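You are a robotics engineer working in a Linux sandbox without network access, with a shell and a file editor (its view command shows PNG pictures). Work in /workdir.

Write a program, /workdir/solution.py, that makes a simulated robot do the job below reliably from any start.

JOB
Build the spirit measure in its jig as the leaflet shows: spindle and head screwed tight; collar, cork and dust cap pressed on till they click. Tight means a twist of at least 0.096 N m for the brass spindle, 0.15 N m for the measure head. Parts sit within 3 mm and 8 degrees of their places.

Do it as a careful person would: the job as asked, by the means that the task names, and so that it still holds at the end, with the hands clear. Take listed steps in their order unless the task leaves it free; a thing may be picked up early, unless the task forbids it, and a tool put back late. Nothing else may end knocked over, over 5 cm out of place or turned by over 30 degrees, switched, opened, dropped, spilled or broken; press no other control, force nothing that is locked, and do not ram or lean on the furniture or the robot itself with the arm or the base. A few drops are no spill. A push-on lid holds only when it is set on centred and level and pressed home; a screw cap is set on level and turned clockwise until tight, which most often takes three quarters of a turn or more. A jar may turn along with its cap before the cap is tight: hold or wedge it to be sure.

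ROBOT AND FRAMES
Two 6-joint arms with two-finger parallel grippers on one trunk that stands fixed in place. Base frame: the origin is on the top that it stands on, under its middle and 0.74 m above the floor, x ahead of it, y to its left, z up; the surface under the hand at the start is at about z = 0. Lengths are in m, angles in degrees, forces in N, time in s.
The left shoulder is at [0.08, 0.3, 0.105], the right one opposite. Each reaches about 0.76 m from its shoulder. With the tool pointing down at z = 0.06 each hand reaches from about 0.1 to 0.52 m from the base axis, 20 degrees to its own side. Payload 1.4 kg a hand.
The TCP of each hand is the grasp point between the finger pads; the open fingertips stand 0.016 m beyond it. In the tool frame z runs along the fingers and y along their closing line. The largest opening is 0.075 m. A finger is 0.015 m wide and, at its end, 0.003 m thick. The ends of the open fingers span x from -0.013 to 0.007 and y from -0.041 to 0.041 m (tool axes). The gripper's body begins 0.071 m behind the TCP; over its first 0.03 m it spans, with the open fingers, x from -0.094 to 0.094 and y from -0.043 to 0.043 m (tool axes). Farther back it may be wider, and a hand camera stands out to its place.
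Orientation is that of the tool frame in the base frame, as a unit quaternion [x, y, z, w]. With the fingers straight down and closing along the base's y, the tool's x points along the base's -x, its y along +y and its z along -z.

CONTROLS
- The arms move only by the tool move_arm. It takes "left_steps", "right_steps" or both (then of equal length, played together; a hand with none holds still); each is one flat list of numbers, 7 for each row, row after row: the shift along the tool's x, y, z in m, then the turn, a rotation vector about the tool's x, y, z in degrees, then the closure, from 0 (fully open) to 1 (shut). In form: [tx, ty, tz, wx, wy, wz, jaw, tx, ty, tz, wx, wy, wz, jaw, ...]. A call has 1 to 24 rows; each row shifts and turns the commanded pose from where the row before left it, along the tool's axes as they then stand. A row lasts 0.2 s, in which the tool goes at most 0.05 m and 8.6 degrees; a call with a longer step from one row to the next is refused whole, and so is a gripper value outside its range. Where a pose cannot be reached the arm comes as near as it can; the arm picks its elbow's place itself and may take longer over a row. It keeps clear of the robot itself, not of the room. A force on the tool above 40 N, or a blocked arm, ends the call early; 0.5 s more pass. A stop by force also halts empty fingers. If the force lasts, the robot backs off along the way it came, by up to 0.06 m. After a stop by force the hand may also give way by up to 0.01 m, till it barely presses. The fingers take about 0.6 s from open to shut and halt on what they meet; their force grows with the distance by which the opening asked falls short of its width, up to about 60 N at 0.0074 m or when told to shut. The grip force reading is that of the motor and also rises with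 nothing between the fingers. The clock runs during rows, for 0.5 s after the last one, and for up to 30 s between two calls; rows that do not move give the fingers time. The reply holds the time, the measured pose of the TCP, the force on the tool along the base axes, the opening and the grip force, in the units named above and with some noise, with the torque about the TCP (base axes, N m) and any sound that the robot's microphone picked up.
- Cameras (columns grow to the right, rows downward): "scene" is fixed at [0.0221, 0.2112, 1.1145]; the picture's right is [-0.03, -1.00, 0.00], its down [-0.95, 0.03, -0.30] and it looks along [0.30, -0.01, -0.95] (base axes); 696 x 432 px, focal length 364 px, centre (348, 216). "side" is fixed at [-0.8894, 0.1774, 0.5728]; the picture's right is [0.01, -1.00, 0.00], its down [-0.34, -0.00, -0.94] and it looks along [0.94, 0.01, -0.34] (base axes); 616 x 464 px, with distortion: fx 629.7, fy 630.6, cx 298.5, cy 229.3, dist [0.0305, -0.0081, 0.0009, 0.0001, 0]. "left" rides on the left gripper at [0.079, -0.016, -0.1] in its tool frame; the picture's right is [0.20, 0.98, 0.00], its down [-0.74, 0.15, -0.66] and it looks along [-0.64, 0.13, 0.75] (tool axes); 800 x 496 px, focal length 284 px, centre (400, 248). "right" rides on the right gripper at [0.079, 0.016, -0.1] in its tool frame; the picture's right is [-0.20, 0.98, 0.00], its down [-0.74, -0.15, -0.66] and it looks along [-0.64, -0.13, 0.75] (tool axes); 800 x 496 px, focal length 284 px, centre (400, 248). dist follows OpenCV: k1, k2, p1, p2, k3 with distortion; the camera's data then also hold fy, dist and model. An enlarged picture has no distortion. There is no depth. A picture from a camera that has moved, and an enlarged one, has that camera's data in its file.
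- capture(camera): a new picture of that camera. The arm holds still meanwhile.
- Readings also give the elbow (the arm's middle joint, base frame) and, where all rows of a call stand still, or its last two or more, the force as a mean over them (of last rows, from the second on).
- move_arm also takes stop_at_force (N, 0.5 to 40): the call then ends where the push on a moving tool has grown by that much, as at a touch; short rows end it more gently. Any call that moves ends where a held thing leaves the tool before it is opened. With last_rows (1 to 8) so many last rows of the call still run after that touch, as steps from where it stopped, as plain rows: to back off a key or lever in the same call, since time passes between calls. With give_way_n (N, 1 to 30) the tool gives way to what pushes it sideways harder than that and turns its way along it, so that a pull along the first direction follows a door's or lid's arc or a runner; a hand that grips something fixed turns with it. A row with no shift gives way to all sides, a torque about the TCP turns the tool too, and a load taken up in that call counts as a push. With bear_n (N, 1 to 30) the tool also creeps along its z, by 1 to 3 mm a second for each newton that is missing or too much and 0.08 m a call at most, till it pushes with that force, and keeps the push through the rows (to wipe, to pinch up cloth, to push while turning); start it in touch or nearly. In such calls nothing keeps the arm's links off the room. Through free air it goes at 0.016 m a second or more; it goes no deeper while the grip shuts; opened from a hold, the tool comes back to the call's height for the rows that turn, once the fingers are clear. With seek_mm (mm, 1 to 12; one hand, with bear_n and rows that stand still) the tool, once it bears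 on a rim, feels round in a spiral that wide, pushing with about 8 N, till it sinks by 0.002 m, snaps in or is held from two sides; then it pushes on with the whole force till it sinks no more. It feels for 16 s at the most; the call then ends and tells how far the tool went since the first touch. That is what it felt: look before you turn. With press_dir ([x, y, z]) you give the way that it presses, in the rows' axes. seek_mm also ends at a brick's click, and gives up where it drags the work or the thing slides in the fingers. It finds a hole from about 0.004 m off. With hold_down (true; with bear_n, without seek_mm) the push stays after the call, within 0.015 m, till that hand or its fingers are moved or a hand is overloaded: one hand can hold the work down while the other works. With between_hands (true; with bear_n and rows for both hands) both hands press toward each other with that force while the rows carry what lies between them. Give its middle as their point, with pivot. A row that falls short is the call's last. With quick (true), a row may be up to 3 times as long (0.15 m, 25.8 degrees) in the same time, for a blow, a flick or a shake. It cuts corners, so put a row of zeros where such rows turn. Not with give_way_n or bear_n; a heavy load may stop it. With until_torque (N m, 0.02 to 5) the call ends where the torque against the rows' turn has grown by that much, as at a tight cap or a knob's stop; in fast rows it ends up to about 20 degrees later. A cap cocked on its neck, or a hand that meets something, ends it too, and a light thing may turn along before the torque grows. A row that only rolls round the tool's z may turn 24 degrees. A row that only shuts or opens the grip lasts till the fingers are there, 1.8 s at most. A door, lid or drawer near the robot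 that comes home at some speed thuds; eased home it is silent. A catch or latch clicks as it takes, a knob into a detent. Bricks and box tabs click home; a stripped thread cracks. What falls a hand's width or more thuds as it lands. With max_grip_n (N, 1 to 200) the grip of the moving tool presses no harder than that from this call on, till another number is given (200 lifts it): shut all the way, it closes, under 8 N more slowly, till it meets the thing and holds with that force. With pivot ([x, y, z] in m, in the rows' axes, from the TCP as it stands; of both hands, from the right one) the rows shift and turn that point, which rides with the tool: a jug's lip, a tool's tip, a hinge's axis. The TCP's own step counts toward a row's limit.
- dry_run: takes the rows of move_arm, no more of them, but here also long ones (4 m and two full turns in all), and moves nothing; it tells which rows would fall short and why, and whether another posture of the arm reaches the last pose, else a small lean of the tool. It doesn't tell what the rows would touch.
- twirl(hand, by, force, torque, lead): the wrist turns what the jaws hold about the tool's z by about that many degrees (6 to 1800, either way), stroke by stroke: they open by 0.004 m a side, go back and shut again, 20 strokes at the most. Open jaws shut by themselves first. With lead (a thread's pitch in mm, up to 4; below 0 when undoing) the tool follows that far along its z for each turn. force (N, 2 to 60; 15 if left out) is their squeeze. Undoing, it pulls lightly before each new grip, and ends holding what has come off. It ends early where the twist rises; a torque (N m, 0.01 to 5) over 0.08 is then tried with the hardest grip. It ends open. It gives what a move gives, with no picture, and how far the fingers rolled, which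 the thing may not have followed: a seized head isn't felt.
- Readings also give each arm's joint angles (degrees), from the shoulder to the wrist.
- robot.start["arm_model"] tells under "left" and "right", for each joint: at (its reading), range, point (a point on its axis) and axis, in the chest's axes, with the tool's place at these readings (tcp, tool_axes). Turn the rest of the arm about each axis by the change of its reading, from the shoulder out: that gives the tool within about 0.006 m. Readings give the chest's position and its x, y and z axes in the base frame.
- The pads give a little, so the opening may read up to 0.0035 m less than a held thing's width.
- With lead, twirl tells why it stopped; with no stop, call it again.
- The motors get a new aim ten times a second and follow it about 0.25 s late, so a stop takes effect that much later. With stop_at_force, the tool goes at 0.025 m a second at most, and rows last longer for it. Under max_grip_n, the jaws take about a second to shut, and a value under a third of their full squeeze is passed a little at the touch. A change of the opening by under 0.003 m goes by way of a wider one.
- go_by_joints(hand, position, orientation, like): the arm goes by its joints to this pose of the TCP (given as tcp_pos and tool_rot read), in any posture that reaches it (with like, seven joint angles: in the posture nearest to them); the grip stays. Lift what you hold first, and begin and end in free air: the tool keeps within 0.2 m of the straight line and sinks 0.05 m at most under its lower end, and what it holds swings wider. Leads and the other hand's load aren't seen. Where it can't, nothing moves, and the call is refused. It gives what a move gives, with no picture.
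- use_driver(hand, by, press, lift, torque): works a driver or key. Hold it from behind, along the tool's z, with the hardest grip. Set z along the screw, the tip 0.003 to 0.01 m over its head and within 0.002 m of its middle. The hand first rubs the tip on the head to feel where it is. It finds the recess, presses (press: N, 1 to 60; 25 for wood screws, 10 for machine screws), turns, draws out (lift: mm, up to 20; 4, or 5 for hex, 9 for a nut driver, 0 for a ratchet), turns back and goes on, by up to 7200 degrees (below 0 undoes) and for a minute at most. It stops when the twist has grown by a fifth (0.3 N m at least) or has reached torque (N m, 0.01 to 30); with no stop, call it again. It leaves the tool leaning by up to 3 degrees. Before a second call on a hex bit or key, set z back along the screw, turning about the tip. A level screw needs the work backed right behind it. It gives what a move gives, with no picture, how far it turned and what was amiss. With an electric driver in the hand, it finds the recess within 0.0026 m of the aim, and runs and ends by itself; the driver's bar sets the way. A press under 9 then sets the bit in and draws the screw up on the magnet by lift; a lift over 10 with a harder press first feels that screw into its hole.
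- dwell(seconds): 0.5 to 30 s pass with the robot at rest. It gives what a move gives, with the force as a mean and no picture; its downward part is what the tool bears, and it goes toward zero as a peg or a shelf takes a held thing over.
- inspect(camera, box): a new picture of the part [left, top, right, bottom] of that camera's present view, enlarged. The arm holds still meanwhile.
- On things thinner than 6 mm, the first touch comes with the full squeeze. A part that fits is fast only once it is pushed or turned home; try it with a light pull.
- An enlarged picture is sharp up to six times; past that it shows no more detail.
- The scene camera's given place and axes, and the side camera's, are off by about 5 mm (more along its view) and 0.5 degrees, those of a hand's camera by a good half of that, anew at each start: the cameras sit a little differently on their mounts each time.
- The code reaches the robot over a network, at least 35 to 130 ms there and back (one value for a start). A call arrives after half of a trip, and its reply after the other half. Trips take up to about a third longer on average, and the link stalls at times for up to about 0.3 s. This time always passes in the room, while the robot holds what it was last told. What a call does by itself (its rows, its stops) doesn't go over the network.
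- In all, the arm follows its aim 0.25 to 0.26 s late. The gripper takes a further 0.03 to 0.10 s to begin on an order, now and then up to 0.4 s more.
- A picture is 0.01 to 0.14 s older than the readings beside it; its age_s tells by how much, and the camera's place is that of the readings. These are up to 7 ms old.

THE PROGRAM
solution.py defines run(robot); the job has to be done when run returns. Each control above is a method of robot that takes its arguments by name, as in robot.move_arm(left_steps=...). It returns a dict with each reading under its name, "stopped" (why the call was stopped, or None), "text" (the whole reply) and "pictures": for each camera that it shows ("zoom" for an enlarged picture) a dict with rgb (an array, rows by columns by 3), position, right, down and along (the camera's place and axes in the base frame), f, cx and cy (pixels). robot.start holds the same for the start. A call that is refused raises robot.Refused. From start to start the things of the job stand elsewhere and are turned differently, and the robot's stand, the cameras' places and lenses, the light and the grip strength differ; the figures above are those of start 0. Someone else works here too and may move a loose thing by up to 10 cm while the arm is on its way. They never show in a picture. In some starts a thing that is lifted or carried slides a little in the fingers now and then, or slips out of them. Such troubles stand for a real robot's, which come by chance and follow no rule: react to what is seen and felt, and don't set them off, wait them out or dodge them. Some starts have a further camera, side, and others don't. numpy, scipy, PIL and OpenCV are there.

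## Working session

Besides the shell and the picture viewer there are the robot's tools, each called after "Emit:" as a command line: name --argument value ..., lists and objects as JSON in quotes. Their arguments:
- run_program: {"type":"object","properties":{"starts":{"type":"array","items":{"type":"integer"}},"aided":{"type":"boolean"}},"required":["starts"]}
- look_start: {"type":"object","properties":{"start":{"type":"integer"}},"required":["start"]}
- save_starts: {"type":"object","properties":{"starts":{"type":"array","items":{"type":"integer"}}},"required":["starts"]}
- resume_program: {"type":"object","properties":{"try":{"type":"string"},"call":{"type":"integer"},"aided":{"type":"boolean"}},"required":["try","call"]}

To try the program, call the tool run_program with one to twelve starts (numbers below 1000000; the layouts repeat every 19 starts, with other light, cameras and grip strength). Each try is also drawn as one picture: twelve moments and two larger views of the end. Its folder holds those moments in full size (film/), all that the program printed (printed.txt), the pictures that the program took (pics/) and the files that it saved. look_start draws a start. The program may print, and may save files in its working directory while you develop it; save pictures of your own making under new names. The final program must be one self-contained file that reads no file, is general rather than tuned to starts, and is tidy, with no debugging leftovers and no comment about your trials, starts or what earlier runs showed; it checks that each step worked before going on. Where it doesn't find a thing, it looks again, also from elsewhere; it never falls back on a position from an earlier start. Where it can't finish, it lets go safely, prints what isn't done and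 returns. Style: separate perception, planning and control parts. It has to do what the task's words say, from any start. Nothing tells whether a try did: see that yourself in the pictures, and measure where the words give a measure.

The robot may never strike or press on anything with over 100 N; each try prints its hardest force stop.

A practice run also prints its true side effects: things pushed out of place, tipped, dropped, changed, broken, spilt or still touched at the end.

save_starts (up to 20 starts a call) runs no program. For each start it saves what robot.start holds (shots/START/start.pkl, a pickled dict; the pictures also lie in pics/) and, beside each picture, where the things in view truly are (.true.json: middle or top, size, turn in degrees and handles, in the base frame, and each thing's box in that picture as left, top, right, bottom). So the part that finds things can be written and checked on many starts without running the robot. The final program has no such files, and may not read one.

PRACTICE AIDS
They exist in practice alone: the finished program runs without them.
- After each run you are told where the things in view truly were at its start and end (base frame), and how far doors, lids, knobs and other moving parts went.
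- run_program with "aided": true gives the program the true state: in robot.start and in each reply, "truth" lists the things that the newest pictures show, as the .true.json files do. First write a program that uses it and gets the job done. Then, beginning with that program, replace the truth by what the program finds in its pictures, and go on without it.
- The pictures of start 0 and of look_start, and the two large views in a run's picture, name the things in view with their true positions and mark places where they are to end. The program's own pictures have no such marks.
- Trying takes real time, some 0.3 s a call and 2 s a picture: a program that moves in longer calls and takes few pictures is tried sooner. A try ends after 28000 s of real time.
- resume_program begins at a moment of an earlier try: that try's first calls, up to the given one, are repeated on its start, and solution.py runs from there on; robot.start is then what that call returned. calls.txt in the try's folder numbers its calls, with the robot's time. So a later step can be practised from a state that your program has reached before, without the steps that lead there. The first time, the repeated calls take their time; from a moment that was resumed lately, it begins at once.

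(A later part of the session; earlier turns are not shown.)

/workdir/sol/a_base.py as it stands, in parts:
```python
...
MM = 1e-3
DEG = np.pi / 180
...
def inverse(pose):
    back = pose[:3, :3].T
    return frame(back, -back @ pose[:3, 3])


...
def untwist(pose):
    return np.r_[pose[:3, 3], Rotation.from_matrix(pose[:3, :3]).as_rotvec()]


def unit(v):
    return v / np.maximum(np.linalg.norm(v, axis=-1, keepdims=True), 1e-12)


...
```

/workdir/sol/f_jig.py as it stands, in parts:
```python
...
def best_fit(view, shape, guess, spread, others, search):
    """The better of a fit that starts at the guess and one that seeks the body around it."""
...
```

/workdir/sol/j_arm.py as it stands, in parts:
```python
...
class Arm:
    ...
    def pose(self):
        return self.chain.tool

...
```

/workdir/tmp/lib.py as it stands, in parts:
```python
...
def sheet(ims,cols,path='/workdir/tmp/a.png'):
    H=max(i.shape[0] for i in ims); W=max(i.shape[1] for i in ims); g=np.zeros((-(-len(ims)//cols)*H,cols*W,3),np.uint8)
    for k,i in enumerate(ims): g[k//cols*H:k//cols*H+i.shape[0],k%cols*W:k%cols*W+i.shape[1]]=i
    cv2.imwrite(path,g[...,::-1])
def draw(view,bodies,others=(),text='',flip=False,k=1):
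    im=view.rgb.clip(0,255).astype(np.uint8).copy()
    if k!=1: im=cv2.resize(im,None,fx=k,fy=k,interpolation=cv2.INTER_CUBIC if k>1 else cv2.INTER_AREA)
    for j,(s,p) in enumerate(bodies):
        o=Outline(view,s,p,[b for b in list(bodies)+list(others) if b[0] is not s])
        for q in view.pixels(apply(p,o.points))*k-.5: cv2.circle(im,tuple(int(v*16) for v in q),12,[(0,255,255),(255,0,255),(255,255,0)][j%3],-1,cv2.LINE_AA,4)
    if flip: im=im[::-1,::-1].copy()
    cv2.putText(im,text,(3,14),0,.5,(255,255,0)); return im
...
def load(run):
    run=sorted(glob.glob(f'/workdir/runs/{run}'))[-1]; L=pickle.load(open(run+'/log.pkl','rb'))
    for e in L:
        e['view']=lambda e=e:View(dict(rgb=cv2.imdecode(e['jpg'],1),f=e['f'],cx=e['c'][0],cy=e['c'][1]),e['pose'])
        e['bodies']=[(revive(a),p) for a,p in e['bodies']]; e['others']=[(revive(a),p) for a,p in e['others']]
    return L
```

```bash
cd /workdir && cut -c1-230 runs/012_start13/notes.txt | grep -A200 "===== return" | head -60; echo; cut -c1-230 runs/012_start10/notes.txt | grep -A200 "===== return" | grep -v "check\|guide" | head -40; echo; tail -12 runs/012_start4/notes.txt | cut -c1-200
```

```text
  112 ===== return spring call 80
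  112 grasp right 10.00 46.23
[31]   116 locate return spring 0.71 [ 2.68 -0.63  0.15] z 0.25
[32]   116 locate return spring 0.64 [ 0.    0.09 -0.02] z 0.23
  116 reach [  2.5   -5.22 -49.44] [0.6, 0.3, -1.3]
[33]   119 locate return spring 0.67 [-0.31  0.48  0.27] z 0.50
  119 reach [ 0.55 -0.48 -0.23] [-1.3, -1.6, -0.9]
  121 shut return spring 18.00 15.80
[34]   124 held return spring 0.79 [ 1.34  0.01 20.86] [-0.4   0.01 -0.27] [-10.18   0.01]
  127 check 0.68 0.32
[35]   127 stack 0.66 [ 0.7   0.67 -0.25 -0.05 -0.37  0.24]
  127 guide 0.61 268 [  0.63  -0.15  20.15  -0.13   1.52 179.3 ]
  129 check 0.64 0.27
[36]   129 stack 0.63 [ 0.88  0.93 -0.15  0.03 -0.36  0.19]
  129 guide 0.59 241 [  0.62  -0.13  20.15  -0.12   1.36 179.23]
  129 line [-0.35  0.78 -0.  ] [ 0.05  0.41 -0.39] over 4.46
  131 line [ 0.11  0.2  -0.01] [-0.1   0.27 -0.54] over 4.37
  132 dip h 58.62 off [ 0.43 -0.17] lean 0.92 yaw 0.58 w 18.00 [-5.0, -3.6, 0.6] [0.05, -0.06, -0.01] [-0.02  1.23 -0.25 -0.07  0.01  0.03]
  134 check 0.57 0.11
[37]   134 stack 0.62 [ 0.76  0.46 -0.13  0.   -0.33  0.23]
  134 guide 0.58 237 [  0.62  -0.11  20.15  -0.05   1.4  179.22]
  134 line [ 2.74  1.06 -0.01] [-0.03 -0.32  0.41] over 5.01
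  136 line [ 0.58 -0.56 -0.01] [-0.32  0.14  0.4 ] over 4.96
  137 line [-0.09  0.64 -0.01] [0.05 0.34 0.42] over 5.01
  138 check 0.62 0.31
[38]   138 stack 0.65 [ 0.51  0.63 -0.16 -0.01 -0.25  0.16]
  138 guide 0.59 243 [  0.64  -0.13  20.15  -0.14   1.29 179.27]
  138 line [-0.01 -0.49 -0.19] [-0.25  0.33  0.48] over 5.19
  140 line [ 0.03  0.03 -0.12] [-0.2   0.29  0.47] over 5.11
  142 dip h 58.32 off [ 0.09 -0.1 ] lean 1.01 yaw -0.47 w 18.00 [-4.3, -2.4, -0.6] [0.0, 0.0, -0.03] [ 0.    1.18 -0.27 -0.03  0.04 -0.01]
  143 check 0.59 0.13
[39]   143 stack 0.66 [ 0.55  0.04 -0.19 -0.21 -0.5   0.24]
  143 guide 0.62 234 [  0.49  -0.02  20.15   0.08   1.41 179.23]
  143 line [ 2.75  1.94 -0.11] [ 0.39 -0.53 -0.52] over 5.12
  145 line [-0.68 -0.   -0.06] [-0.04  0.22 -0.54] over 5.05
  146 line [ 0.53 -0.31 -0.03] [-0.16 -0.08 -0.63] over 5.02
  147 check 0.66 0.32
[40]   147 stack 0.64 [ 0.87  0.42 -0.22 -0.27 -0.53  0.32]
  147 guide 0.61 243 [  0.51  -0.07  20.15   0.07   1.38 179.27]
  147 line [ 0.09 -0.34 -0.36] [-0.05 -0.01 -0.61] over 5.34
  149 dip h 58.57 off [ 0.12 -0.19] lean 1.39 yaw 0.64 w 18.00 [-4.1, -3.3, -0.5] [0.06, 0.01, -0.01] [ 0.07  1.22 -0.26 -0.09  0.07  0.08]
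  151 check 0.66 0.29
[41]   151 stack 0.65 [ 0.35  0.74 -0.22 -0.25 -0.43  0.33]
  151 guide 0.57 243 [  0.52  -0.09  20.14   0.08   1.35 179.24]
  151 line [-0.58 -1.43 -0.02] [-0.37  0.16  0.47] over 4.81
  153 line [-0.08  0.02 -0.01] [0.   0.08 0.51] over 4.76
  155 dip h 58.80 off [0.39 0.06] lean 1.16 yaw -0.54 w 18.00 [-4.1, -2.6, 1.1] [0.05, -0.04, 0.02] [ 0.03  1.29 -0.28 -0.05  0.01  0.01]

  130 ===== return spring call 89
  130 grasp right 30.00 23.33
[33]   135 locate return spring 0.66 [6.73 0.02 0.21] z 0.31
[34]   135 locate return spring 0.81 [0.38 0.1  0.61] z 0.92
  135 reach [ 15.68  -1.83 -58.64] [-4.4, -5.8, -1.6]
[35]   138 locate return spring 0.63 [-0.74 -1.05  2.23] z 3.15
  138 reach [-1.68 -1.18 -4.49] [-8.8, -12.5, -2.8]
  140 reach [ 0.61 -0.49  0.7 ] [1.5, 1.3, 0.8]
  142 shut return spring 18.20 16.60
[36]   145 held return spring 0.75 [ 5.41  0.02 20.24] [-0.31  0.02 -0.05] [-28.39   0.01]
[37]   149 stack 0.64 [-0.61  0.36 -0.29  0.15 -0.08 -0.13]
[38]   153 stack 0.66 [ 0.5   0.89 -0.33  0.11 -0.   -0.12]
  153 line [-1.55  1.16 -1.35] [-0.05  0.43 -0.31] over 6.36
  154 line [1.55 0.97 0.14] [ 0.11 -0.83 -0.57] over 2.15
  156 line [ 0.87  0.69 -0.  ] [ 0.03 -0.71 -0.52] over 2.32
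[39]   157 stack 0.64 [-0.47  0.31 -0.33  0.14  0.   -0.19]
  157 line [-0.42 -0.27  0.  ] [-0.11 -0.45 -0.45] over 2.59
  159 dip h 58.70 off [0.01 0.05] lean 1.20 yaw 0.38 w 18.20 [-6.0, -2.1, -0.3] [0.0, 0.04, -0.02] [-0.01  1.07 -0.03 -0.26 -0.01 -0.13]
[40]   160 stack 0.63 [ 0.47  0.84 -0.31  0.13  0.04  0.02]
  160 line [ 0.36  1.53 -0.  ] [ 0.09 -0.11  0.18] over 4.47
  162 line [-0.55  0.12 -0.3 ] [-0.5   0.06  0.13] over 5.30
  163 line [-0.18 -0.19 -0.27] [-0.48  0.03  0.03] over 5.27
  165 dip h 58.86 off [-0.1   0.13] lean 1.14 yaw -0.04 w 18.20 [-4.4, -1.6, 0.5] [-0.02, 0.03, 0.0] [ 0.    1.    0.03 -0.15  0.05 -0.02]
[41]   167 stack 0.65 [ 0.31  0.35 -0.29  0.08  0.02  0.  ]
  167 line [ 2.09  0.79 -0.  ] [ 0.34 -0.28 -0.09] over 4.11
  168 line [-0.25 -0.6  -0.4 ] [-0.02  0.37 -0.03] over 5.40
  170 line [ 0.46  0.5  -0.17] [0.31 0.29 0.05] over 5.17
[42]   171 stack 0.63 [ 0.09  0.22 -0.11  0.08 -0.02 -0.03]
  171 line [-0.2   0.33 -0.  ] [0.28 0.3  0.06] over 4.97
  173 dip h 58.54 off [ 0.49 -0.48] lean 1.27 yaw -0.07 w 18.20 [-3.9, -2.2, 1.1] [-0.01, -0.02, 0.01] [-0.07  1.07 -0.07 -0.22 -0.02 -0.14]
[43]   174 stack 0.62 [-0.01  0.25 -0.27  0.1   0.05 -0.14]
  174 line [-0.66  0.64 -0.3 ] [-0.2   0.08 -0.16] over 5.31
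  176 line [ 0.3   0.69 -0.49] [-0.21  0.07 -0.21] over 5.49
  178 line [ 0.33  0.18 -0.53] [-0.38  0.04 -0.27] over 5.53
[44]   179 stack 0.64 [-0.76  0.25 -0.26  0.12  0.06 -0.25]
  179 line [-1.15 -0.57 -0.61] [-0.51  0.17 -0.18] over 5.61
  180 line [ 0.13 -0.25 -0.49] [-0.42  0.04 -0.19] over 5.49
  182 line [ 0.21 -0.37 -0.54] [-0.41  0.05 -0.25] over 5.54
[45]   183 stack 0.63 [ 0.21 -0.33  0.04  0.03 -0.04 -0.16]
  183 line [-0.27  1.14 -0.  ] [-0.01 -0.12 -0.12] over 4.06

  166 reach [-0.02 -3.15 -0.  ] [0.0, 0.1, -0.4]
  168 reach [-0.2   0.45  0.12] [2.0, 0.6, 0.1]
  170 shut chrome housing 46.50 16.10
  172   call 119 move_arm stopped in row 8 (left hand): the held thing left the tool; the commanded pose is now the measured one ['stopped in row 8 (left hand): the held thing left the tool; the comma
[44]   173 held chrome housing 0.03 [ 0.11 -0.01 20.84] [-0.09 -0.01 -0.03] [-1.27  0.  ]
  178 check 0.02 0.07
[45]   178 held chrome housing 0.01 [ 0.15 -0.01 20.89] [-0.05 -0.01  0.02] [-1.15 -0.01]
  182 lower 5.79 2.85
  184 lower 2.85 -1.13
  185 lower -1.13 -2.59
  189 grasp left 10.00 -60.36
[46]   192 locate chrome housing 0.00 [ 0.15  0.68 -0.01] z -0.01
```

```bash
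cd /workdir && grep "seat\|guide\|TRUTH" runs/012_start10/notes.txt | cut -c1-150 | head -5; grep "seat\|TRUTH" runs/012_start13/notes.txt runs/012_start4/notes.txt | cut -c1-190; cat show.py; ./show.py 2 1 012_start13:30,36 012_start10:32,39
```

```text
[32]   130 seat push bar 0.70 0.57 [ -0.44  -0.32  20.09   0.02   0.64 179.91]
  130 TRUTH [('push bar', array([20., 69.]), 0, [0.315, -0.15])]
  149 guide 0.62 278 [ -0.24  -0.3   20.07  -0.5    0.51 179.91]
  153 guide 0.64 259 [ -0.25  -0.36  20.04  -0.42   0.5  179.91]
  157 guide 0.61 243 [ -0.26  -0.37  20.04  -0.39   0.49 179.9 ]
runs/012_start13/notes.txt:[30]   112 seat push bar 0.70 0.54 [  0.58  -0.2   20.17   0.06   1.41 179.3 ]
runs/012_start13/notes.txt:  112 TRUTH [('push bar', array([20., 69.]), 0, [0.315, -0.149])]
runs/012_start4/notes.txt:[31]   120 seat push bar 0.69 0.65 [  0.44  -0.46  20.2   -0.32   0.57 179.54]
runs/012_start4/notes.txt:  120 TRUTH [('push bar', array([20., 69.]), 0, [0.315, -0.05])]
runs/012_start4/notes.txt:[40]   150 seat return spring 0.61 0.88 [   0.06    0.04   34.75    0.     -0.45 -136.03]
runs/012_start4/notes.txt:  150 TRUTH [('return spring', array([34., 52.]), 0, [0.315, -0.05])]
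#!/usr/bin/env python3
# usage: show.py cols scale run:idx,idx ...
exec(open('/workdir/tmp/lib.py').read())
import os
if os.path.exists('/workdir/tmp/a.png'): os.remove('/workdir/tmp/a.png')
ims=[]
for a in sys.argv[3:]:
    r,ix=a.split(':'); L=load(r)
    for i in ix.split(','):
        for j in (range(int(i.split('-')[0]),int(i.split('-')[1])+1) if '-' in i else [int(i)]):
            e=L[j]; v=e['view'](); ims.append(draw(v,e['bodies'],e['others'],text=f"{r[-7:]}[{j}] "+e['text'][:60],flip=v.size[0]==800,k=float(sys.argv[2])))
sheet(ims,int(sys.argv[1]))
```

View /workdir/tmp/a.png

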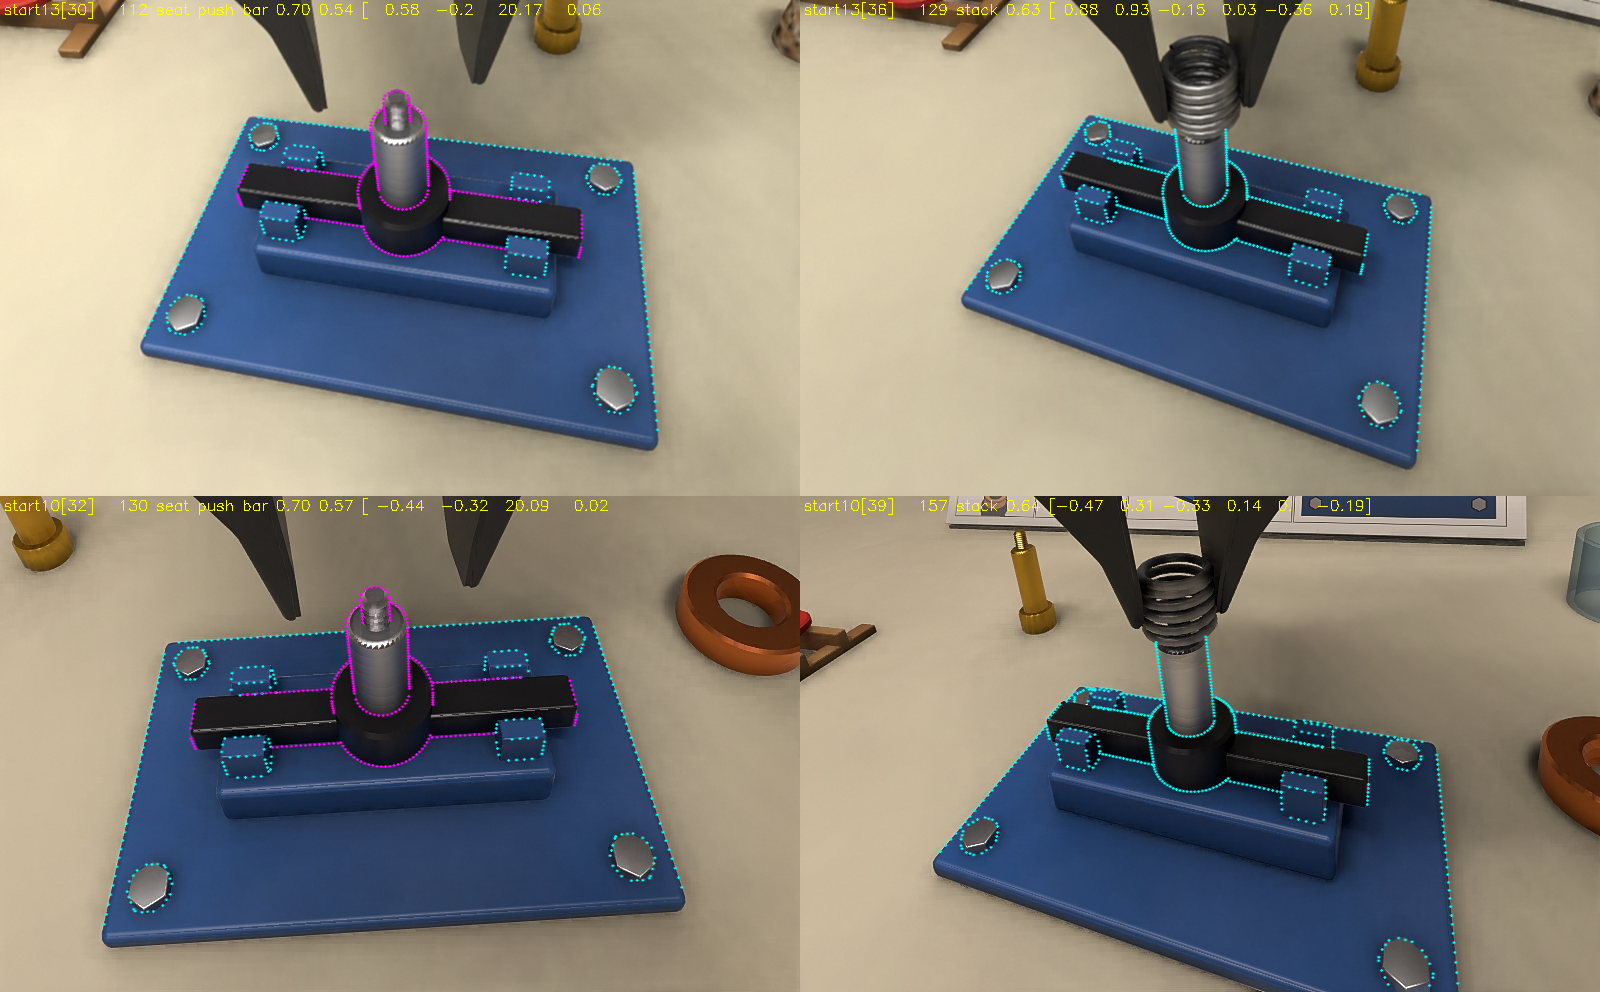

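```bash
cd /workdir && cat tmp/lib.py; cat > tmp/z.py <<'E'
exec(open('/workdir/tmp/lib.py').read())
ims=[]
for r,j,box in (('012_start13',30,(320,70,480,270)),('012_start13',36,(320,20,480,220)),('012_start10',32,(300,70,460,270)),('012_start10',39,(300,40,460,240))):
    e=load(r)[j]; v=e['view']()
    for bodies in ((),e['bodies']):
        im=draw(v,bodies,e['others'],text='',flip=True,k=3.0)
        ims.append(np.ascontiguousarray(im[box[1]*3:box[3]*3,box[0]*3:box[2]*3]))
sheet(ims,4)
E
python tmp/z.py
```

```text
import glob,pickle,json,sys,time
for _f in sorted(glob.glob('/workdir/sol/[a-y]_*.py')): exec(compile(open(_f).read(),_f,'exec'))
np.set_printoptions(precision=2,suppress=True,linewidth=200)
def sheet(ims,cols,path='/workdir/tmp/a.png'):
    H=max(i.shape[0] for i in ims); W=max(i.shape[1] for i in ims); g=np.zeros((-(-len(ims)//cols)*H,cols*W,3),np.uint8)
    for k,i in enumerate(ims): g[k//cols*H:k//cols*H+i.shape[0],k%cols*W:k%cols*W+i.shape[1]]=i
    cv2.imwrite(path,g[...,::-1])
def draw(view,bodies,others=(),text='',flip=False,k=1):
    im=view.rgb.clip(0,255).astype(np.uint8).copy()
    if k!=1: im=cv2.resize(im,None,fx=k,fy=k,interpolation=cv2.INTER_CUBIC if k>1 else cv2.INTER_AREA)
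    for j,(s,p) in enumerate(bodies):
        o=Outline(view,s,p,[b for b in list(bodies)+list(others) if b[0] is not s])
        for q in view.pixels(apply(p,o.points))*k-.5: cv2.circle(im,tuple(int(v*16) for v in q),12,[(0,255,255),(255,0,255),(255,255,0)][j%3],-1,cv2.LINE_AA,4)
    if flip: im=im[::-1,::-1].copy()
    cv2.putText(im,text,(3,14),0,.5,(255,255,0)); return im
def revive(d):
    if isinstance(d,str): return SHAPES[d]
    if d[0]=='Group': return Group([(revive(a),p) for a,p in d[1]])
    return globals()[d[0]](*d[1:])
def load(run):
    run=sorted(glob.glob(f'/workdir/runs/{run}'))[-1]; L=pickle.load(open(run+'/log.pkl','rb'))
    for e in L:
        e['view']=lambda e=e:View(dict(rgb=cv2.imdecode(e['jpg'],1),f=e['f'],cx=e['c'][0],cy=e['c'][1]),e['pose'])
        e['bodies']=[(revive(a),p) for a,p in e['bodies']]; e['others']=[(revive(a),p) for a,p in e['others']]
    return L
```

View /workdir/tmp/a.png

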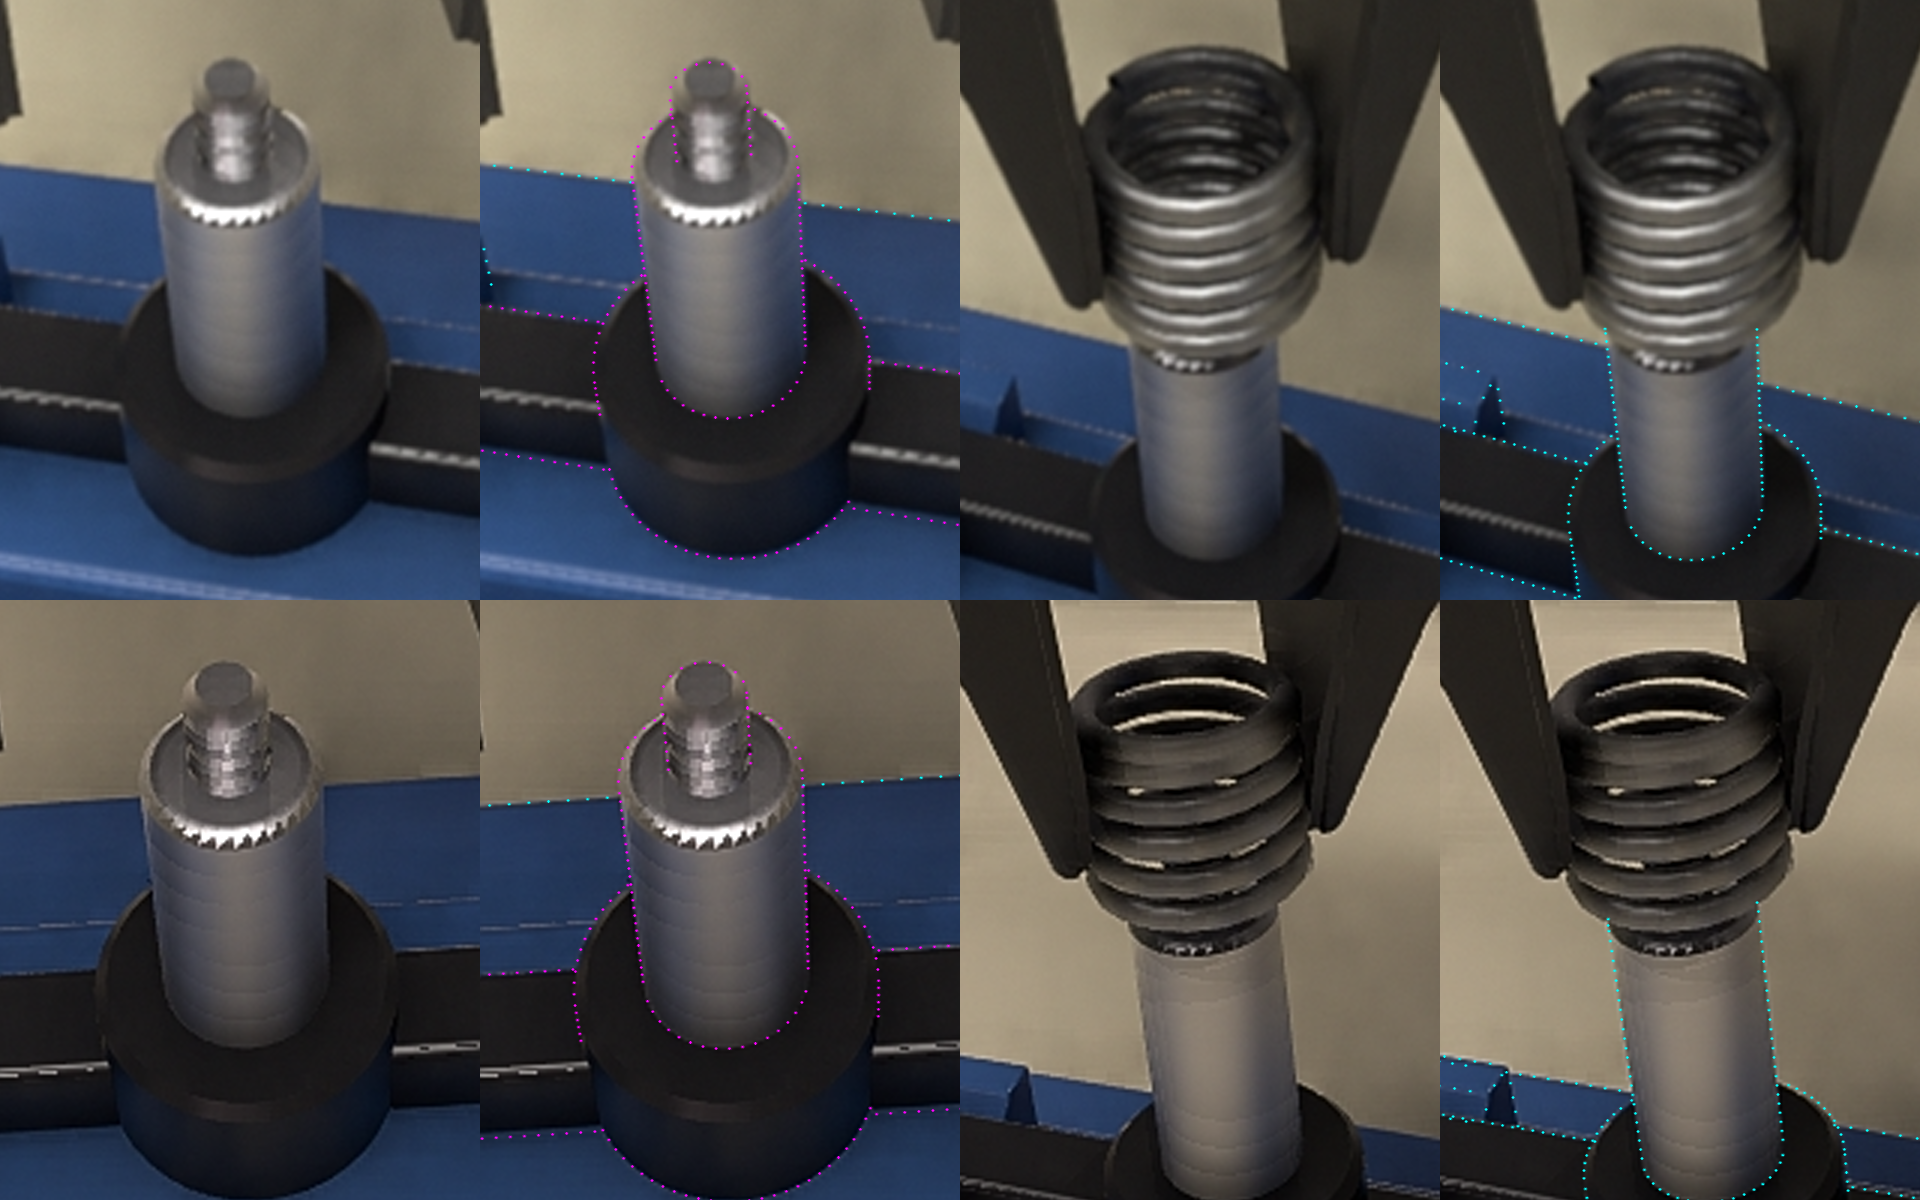

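```bash
cd /workdir && ls -l --time-style=full-iso solution.py runs/012_*/solution.py runs/012_*/film.png runs/012_*/notes.txt | awk '{print $7,$9}'; head -12 runs/012_start9/calls.txt | cut -c1-200; grep -n "out of reach" runs/01[02]_*/notes.txt | cut -c1-250; cut -c1-200 runs/012_start4/notes.txt | grep -A14 "===== chrome"; sed -n '/===== copper/,/dip h/p' runs/012_start9/notes.txt | grep "line\|call\|locate" | cut -c1-150 | head -24
```

```text
00:00:00.000000000 runs/012_start10/film.png
01:57:58.502424240 runs/012_start10/notes.txt
01:53:00.084801667 runs/012_start10/solution.py
00:00:00.000000000 runs/012_start13/film.png
01:57:16.106803537 runs/012_start13/notes.txt
01:53:01.625293705 runs/012_start13/solution.py
00:00:00.000000000 runs/012_start4/film.png
01:57:55.381648026 runs/012_start4/notes.txt
01:53:02.219431080 runs/012_start4/solution.py
00:00:00.000000000 runs/012_start9/film.png
02:32:11.515352271 runs/012_start9/notes.txt
01:53:02.393457539 runs/012_start9/solution.py
01:51:38.987949993 solution.py
1 0.1 s capture
2 5.5 s move_arm
3 9.8 s move_arm
4 9.9 s capture
5 10.1 s inspect
6 10.2 s inspect
7 10.4 s inspect
8 10.5 s inspect
9 10.7 s inspect
10 10.8 s inspect
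11 11.0 s inspect
12 11.1 s inspect
runs/012_start9/notes.txt:357:  800   call 422 move_arm None ['right hand out of reach, approached as far as the arm can: row 5 (row 5: joint 4 at its end (1 is at the shoulder); short by 0.005 m and 0.0 degrees)']
  150 ===== chrome housing call 109
  159 relay left 0.00 [0.14 0.01 0.  ]
[41]   163 locate chrome housing 0.57 [-3.23  2.22 -0.6 ] z -0.10
[42]   163 locate chrome housing 0.64 [-0.11  0.11  0.1 ] z -0.01
  163 reach [ -2.92   5.89 -49.41] [0.8, 0.8, -1.5]
[43]   166 locate chrome housing 0.58 [ 0.56 -1.74 -0.  ] z -0.01
  166 reach [-0.02 -3.15 -0.  ] [0.0, 0.1, -0.4]
  168 reach [-0.2   0.45  0.12] [2.0, 0.6, 0.1]
  170 shut chrome housing 46.50 16.10
  172   call 119 move_arm stopped in row 8 (left hand): the held thing left the tool; the commanded pose is now the measured one ['stopped in row 8 (left hand): the held thing left the tool; the comma
[44]   173 held chrome housing 0.03 [ 0.11 -0.01 20.84] [-0.09 -0.01 -0.03] [-1.27  0.  ]
  178 check 0.02 0.07
[45]   178 held chrome housing 0.01 [ 0.15 -0.01 20.89] [-0.05 -0.01  0.02] [-1.15 -0.01]
  182 lower 5.79 2.85
  184 lower 2.85 -1.13
  800 ===== copper collar call 424
[106]   809 locate copper collar 0.85 [ 0.14 -9.75 -1.34] z -1.34
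[107]   809 locate copper collar 0.88 [-0.01 -0.03 -0.24] z -1.57
[108]   812 locate copper collar 0.88 [-0.21 -0.66 -1.15] z -2.73
[109]   814 locate copper collar 0.83 [0.29 0.11 0.47] z -2.25
[110]   816 locate copper collar 0.76 [-0.23 -0.23  0.21] z -2.04
[111]   817 locate copper collar 0.74 [-0.02 -0.    0.22] z -1.82
[112]   819 locate copper collar 0.75 [ 0.01 -0.01  0.05] z -1.77
  832 line [0.4  0.16 9.32] [-0.45 -0.21 -0.25] over -7.02
  836   call 446 move_arm None ['heard: snap']
  836 line [ 0.76  0.59 10.64] [ 0.64 -0.7  -0.3 ] over -8.35
  839 line [ 0.81  0.63 10.57] [ 0.63 -0.69 -0.21] over -8.28
  842 line [ 0.83  0.65 10.52] [ 0.69 -0.76 -0.19] over -8.22
  844 line [ 0.81  0.64 10.55] [ 0.63 -0.68 -0.13] over -8.25
  847 line [ 0.84  0.62 10.53] [ 0.65 -0.72 -0.1 ] over -8.23
  850 line [ 0.81  0.63 10.57] [ 0.63 -0.65 -0.14] over -8.27
  853 line [ 0.87  0.66 10.49] [ 0.63 -0.63 -0.12] over -8.19
  856 line [ 0.86  0.63 10.55] [ 0.66 -0.65 -0.12] over -8.26
```

```bash
cd /workdir && cat > tmp/z.py <<'E'
exec(open('/workdir/tmp/lib.py').read())
ims=[]
for run,pairs in (('012_start9',((40,41),(48,49),(75,76),(92,93),(133,134),(141,142))),('012_start4',((38,39),))):
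  L=load(run)
  for a,b in pairs:
    print(L[a]['text'][:40],L[b]['text'])
    stack,sp=L[a]['bodies'][0]; v=L[b]['view'](); shape,pp=L[b]['bodies'][0]; oth=L[b]['others']
    mid=stack.bodies[0][1]
    f=best_fit(v,stack,sp,np.array([1.5*MM,1.5*MM,.8*MM,.4*DEG,.4*DEG,.4*DEG]),oth+[(shape,pp)],4*MM)
    g=best_fit(v,shape,pp,np.array([1*MM,1*MM,1*MM,.6*DEG,.6*DEG,.4*DEG]),oth+[(stack,f.pose)],2*MM)
    print('  stack moved',untwist(inverse(sp)@f.pose)[:3]*1000,f.support,'part moved',(g.pose-pp)[:3,3]*1000,g.support,'rel',(inverse(f.pose@mid)@g.pose)[:3,3]*1000,'arm',(inverse(sp@mid)@pp)[:3,3]*1000, 'sight',unit(inverse(sp)[:3,:3]@(pp[:3,3]-v.eye)))
    ims.append(draw(v,[(stack,f.pose),(shape,g.pose)],oth,flip=True))
sheet(ims[:6],3)
E
python tmp/z.py
```

```text
  167 stack 0.68 [ 0.56  0.21 -0.31 -0.1   175 lowered
  stack moved [0.1  0.34 0.19] 0.6457545476668007 part moved [ 0.11 -0.11 -0.06] 0.9385768751917564 rel [-0.77 -1.36 32.43] arm [-0.52 -1.03 32.67] sight [-0.1  -0.68 -0.73]
  199 stack 0.65 [ 0.4   0.53 -0.27 -0.1   203 lowered
  stack moved [-0.53  0.    0.03] 0.5926666295414137 part moved [ 0.01 -0.08 -0.04] 0.6740944567416707 rel [-0.45  0.06 52.15] arm [-0.91 -0.01 52.22] sight [-0.09 -0.67 -0.73]
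  471 stack 0.66 [ 1.02 -0.27 -0.3   0.2   478 lowered
  stack moved [-0.73  0.06  0.04] 0.6286018482764723 part moved [-0.24 -0.18  0.28] 0.8247213996396275 rel [ 0.25 -0.45 65.28] arm [-0.52 -0.69 65.04] sight [-0.09 -0.64 -0.76]
  567 stack 0.57 [ 0.32 -0.23 -0.43  0.4   574 lowered
  stack moved [ 0.87  0.1  -0.08] 0.5304054251748372 part moved [0.11 0.03 0.04] 0.7738518672320271 rel [-1.1  -0.37 98.6 ] arm [-0.25 -0.2  98.48] sight [-0.78  0.03 -0.62]
  913 stack 0.68 [-0.34 -0.03 -0.36  0.0   923 lowered
  stack moved [-0.14  0.04 -0.18] 0.6557919969935796 part moved [ 0.35  0.08 -0.23] 0.8401060249031655 rel [ -0.06  -3.2  131.36] arm [ -0.01  -2.86 131.4 ] sight [-0.09 -0.77 -0.63]
  960 stack 0.69 [-1.09 -0.55 -0.65  0.2   966 lowered
  stack moved [ 0.31 -0.29 -0.1 ] 0.6858485663418108 part moved [ 0.12  0.08 -0.15] 0.9274591013398217 rel [ -0.23  -0.86 161.17] arm [  0.14  -1.25 161.21] sight [-0.09 -0.78 -0.62]
  142 stack 0.68 [-0.16 -0.27 -0.17  0.2   146 lowered
  stack moved [-0.41  0.05 -0.19] 0.6372662624000145 part moved [-0.08 -0.07 -0.17] 0.9120760506983502 rel [ 0.7  -0.82 33.76] arm [ 0.34 -0.84 33.75] sight [ 0.4  -0.57 -0.72]
```

View /workdir/tmp/a.png

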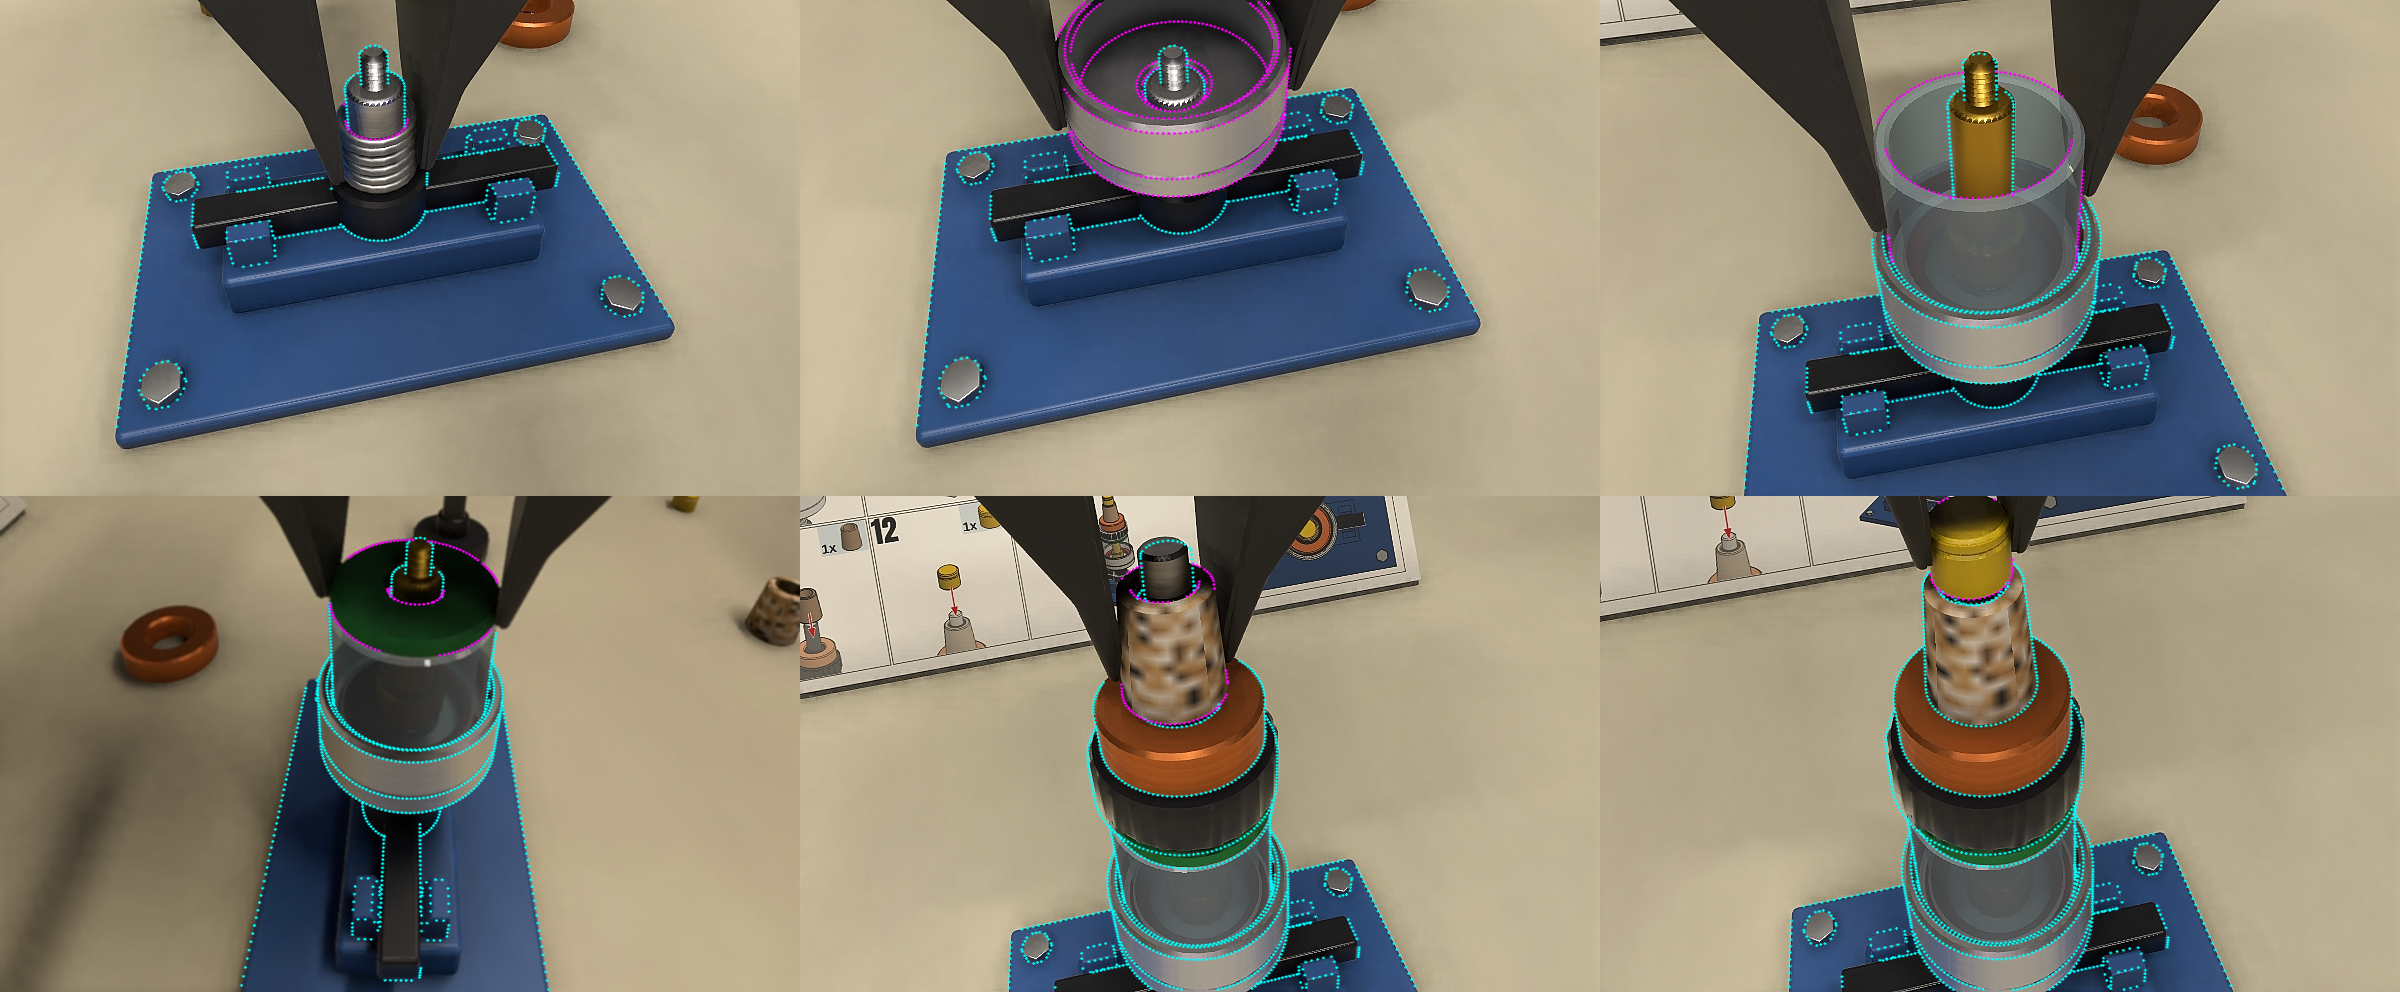

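```bash
cd /workdir && cat > tmp/z.py <<'E'
exec(open('/workdir/tmp/lib.py').read())
N=[];M=[]
for r in sorted(glob.glob('runs/012_*')):
    D=pickle.load(open(r+'/data.pkl','rb'))
    n=[(d[2],d[3]) for d in D if d[0]=='nudge']; N+=n
    m=[(d[2],d[3],d[4]) for d in D if d[0]=='move']; M+=m
    w=np.array([x[0] for x in m]); s=np.array([x[1] for x in m])/DEG
    print(r,len(n),len(m),'move short mean',np.array([(s[:,j]*w[:,j])[w[:,j]!=0].mean() for j in range(6)]),'std',np.array([(s[:,j]*w[:,j])[w[:,j]!=0].std() for j in range(6)]),'nonsteady',np.array([s[:,j][w[:,j]==0].std() for j in range(6)]))
c=np.array([x[0] for x in N])/DEG; g=np.array([x[1] for x in N])/DEG
for j in range(6):
    on=abs(c[:,j])>.06
    print('joint',j,'n',on.sum(),'idle move rms %.3f'%np.sqrt((g[~on,j]**2).mean()))
    for lo,hi in ((.06,.15),(.15,.25),(.25,.4),(.4,.7),(.7,3)):
        for sg in (1,-1):
            k=(c[:,j]*sg>lo)&(c[:,j]*sg<=hi)
            if k.sum()>1: print('   ',lo,hi,sg,k.sum(),'ask %.2f got %.2f sd %.2f'%(c[k,j].mean(),g[k,j].mean(),(g-c)[k,j].std()))
E
python tmp/z.py
```

```text
runs/012_start10 27 34 move short mean [ 0.06  0.03 -0.07  0.08  0.11  0.21] std [0.14 0.21 0.51 0.39 0.16 0.37] nonsteady [0.21 0.17 0.16 0.37 0.31 0.32]
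runs/012_start13 10 34 move short mean [ 0.07  0.   -0.06  0.06  0.07  0.16] std [0.11 0.15 0.23 0.24 0.21 0.23] nonsteady [0.14 0.22 0.21 0.33 0.32 0.4 ]
runs/012_start4 10 38 move short mean [ 0.04 -0.06 -0.09  0.05  0.14  0.19] std [0.15 0.17 0.31 0.34 0.21 0.36] nonsteady [0.09 0.31 0.17 0.22 0.42 0.38]
runs/012_start9 79 130 move short mean [-0.03 -0.03  0.07  0.04  0.1   0.01] std [0.13 0.44 1.02 0.69 0.21 0.27] nonsteady [0.17 0.3  0.4  0.65 0.28 0.36]
joint 0 n 1 idle move rms 0.083
joint 1 n 32 idle move rms 0.099
    0.06 0.15 1 6 ask 0.11 got 0.08 sd 0.11
    0.06 0.15 -1 2 ask -0.11 got -0.21 sd 0.16
    0.15 0.25 1 10 ask 0.19 got 0.14 sd 0.22
    0.15 0.25 -1 2 ask -0.19 got -0.35 sd 0.11
    0.25 0.4 1 7 ask 0.32 got 0.08 sd 0.12
    0.4 0.7 1 3 ask 0.46 got 0.41 sd 0.12
    0.7 3 -1 2 ask -1.21 got -1.31 sd 0.15
joint 2 n 1 idle move rms 0.117
joint 3 n 101 idle move rms 0.036
    0.06 0.15 1 6 ask 0.11 got 0.36 sd 0.18
    0.06 0.15 -1 18 ask -0.10 got -0.10 sd 0.10
    0.15 0.25 1 20 ask 0.21 got 0.25 sd 0.13
    0.15 0.25 -1 16 ask -0.21 got -0.19 sd 0.18
    0.25 0.4 1 9 ask 0.29 got 0.33 sd 0.19
    0.25 0.4 -1 10 ask -0.32 got -0.31 sd 0.17
    0.4 0.7 1 7 ask 0.49 got 0.56 sd 0.24
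    0.4 0.7 -1 10 ask -0.53 got -0.49 sd 0.15
    0.7 3 1 2 ask 0.75 got 1.09 sd 0.07
    0.7 3 -1 3 ask -1.12 got -1.23 sd 0.22
joint 4 n 98 idle move rms 0.060
    0.06 0.15 1 25 ask 0.10 got 0.17 sd 0.10
    0.06 0.15 -1 13 ask -0.10 got -0.10 sd 0.10
    0.15 0.25 1 15 ask 0.18 got 0.25 sd 0.13
    0.15 0.25 -1 12 ask -0.20 got -0.15 sd 0.08
    0.25 0.4 1 4 ask 0.28 got 0.25 sd 0.02
    0.25 0.4 -1 9 ask -0.32 got -0.24 sd 0.16
    0.4 0.7 1 2 ask 0.43 got 0.52 sd 0.10
    0.4 0.7 -1 9 ask -0.53 got -0.59 sd 0.12
    0.7 3 -1 8 ask -0.93 got -0.95 sd 0.12
joint 5 n 5 idle move rms 0.067
```

```bash
cd /workdir && python - <<'E'
import pickle
st=pickle.load(open('shots/0/start.pkl','rb'))
m=st['arm_model']['right']
print(type(m), m.keys() if hasattr(m,'keys') else len(m))
for j in (m['joints'] if 'joints' in m else m): print(j)
E
cat tmp/plan_test.py; grep -h "heard" runs/*/notes.txt | sed 's/.*heard/heard/' | cut -c1-30 | sort | uniq -c
```

```text
<class 'dict'> dict_keys(['at', 'range', 'point', 'axis', 'slides', 'tcp', 'tool_axes'])
at
range
point
axis
slides
tcp
tool_axes
exec(open('tmp/lib.py').read())
LAY=pickle.load(open('tmp/layouts.pkl','rb'))
print(LAY[0]['push bar'],LAY[0]['seal rest'])
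Room.on_table=lambda self,spots:np.ones(len(spots),bool)
def room_of(n):
    st=pickle.load(open(f'shots/{n}/start.pkl','rb')); room=Room(Calibration())
    s=[Colours(View(st['pictures']['scene']))]; jig=find_jig(s)
    if jig is None: return room_of(n+19)
    room.calibration.set_rough_jig(jig); room.leaflet=find_leaflet(s,jig)
    for name,t in LAY[n%19].items():
        if name in SHAPES: room.loose[name]=upright(np.array(t['centre'])-UP*SHAPES[name].height/2,t['yaw']*DEG)
    t=LAY[n%19].get('seal rest')
    if t: room.rest=upright(np.array(t['centre'])*[1,1,0],t['yaw']*DEG)
    return room
if __name__=='__main__':
  for n in map(int,sys.argv[1:]):
    room=room_of(n); out=[]; t0=time.time()
    for name in STEPS:
        if name in room.loose:
            g=plan_direct(room,name,room.loose[name],list(SIDES))
            if g: out.append('%s%.0f'%(g.hand[0],g.tilt/DEG))
            else:
                try: a,b=plan_relay(room,name,list(SIDES)); out.append('[%s%.0f]'%(a.hand[0],a.tilt/DEG))
                except Failure as e: out.append('FAIL')
        else: out.append('?')
        room.loose.pop(name,None); room.built[name]=frame(None,UP*STEPS[name].seat*MM)
    print(n,'%.2f %.2f'%tuple(stance_of(h,room.jig)[0] for h in SIDES),' '.join(out),'%.0fs'%(time.time()-t0),flush=True)
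      1 heard: pop', 'stops so far: 1,
      1 heard: pop', 'stops so far: 2,
      1 heard: pop', 'stops so far: 3,
      1 heard: pop', 'stops so far: 4,
      1 heard: snap', 'stops so far: 1
      2 heard: snap', 'stops so far: 2
      2 heard: snap', 'stops so far: 3
      1 heard: snap']
```

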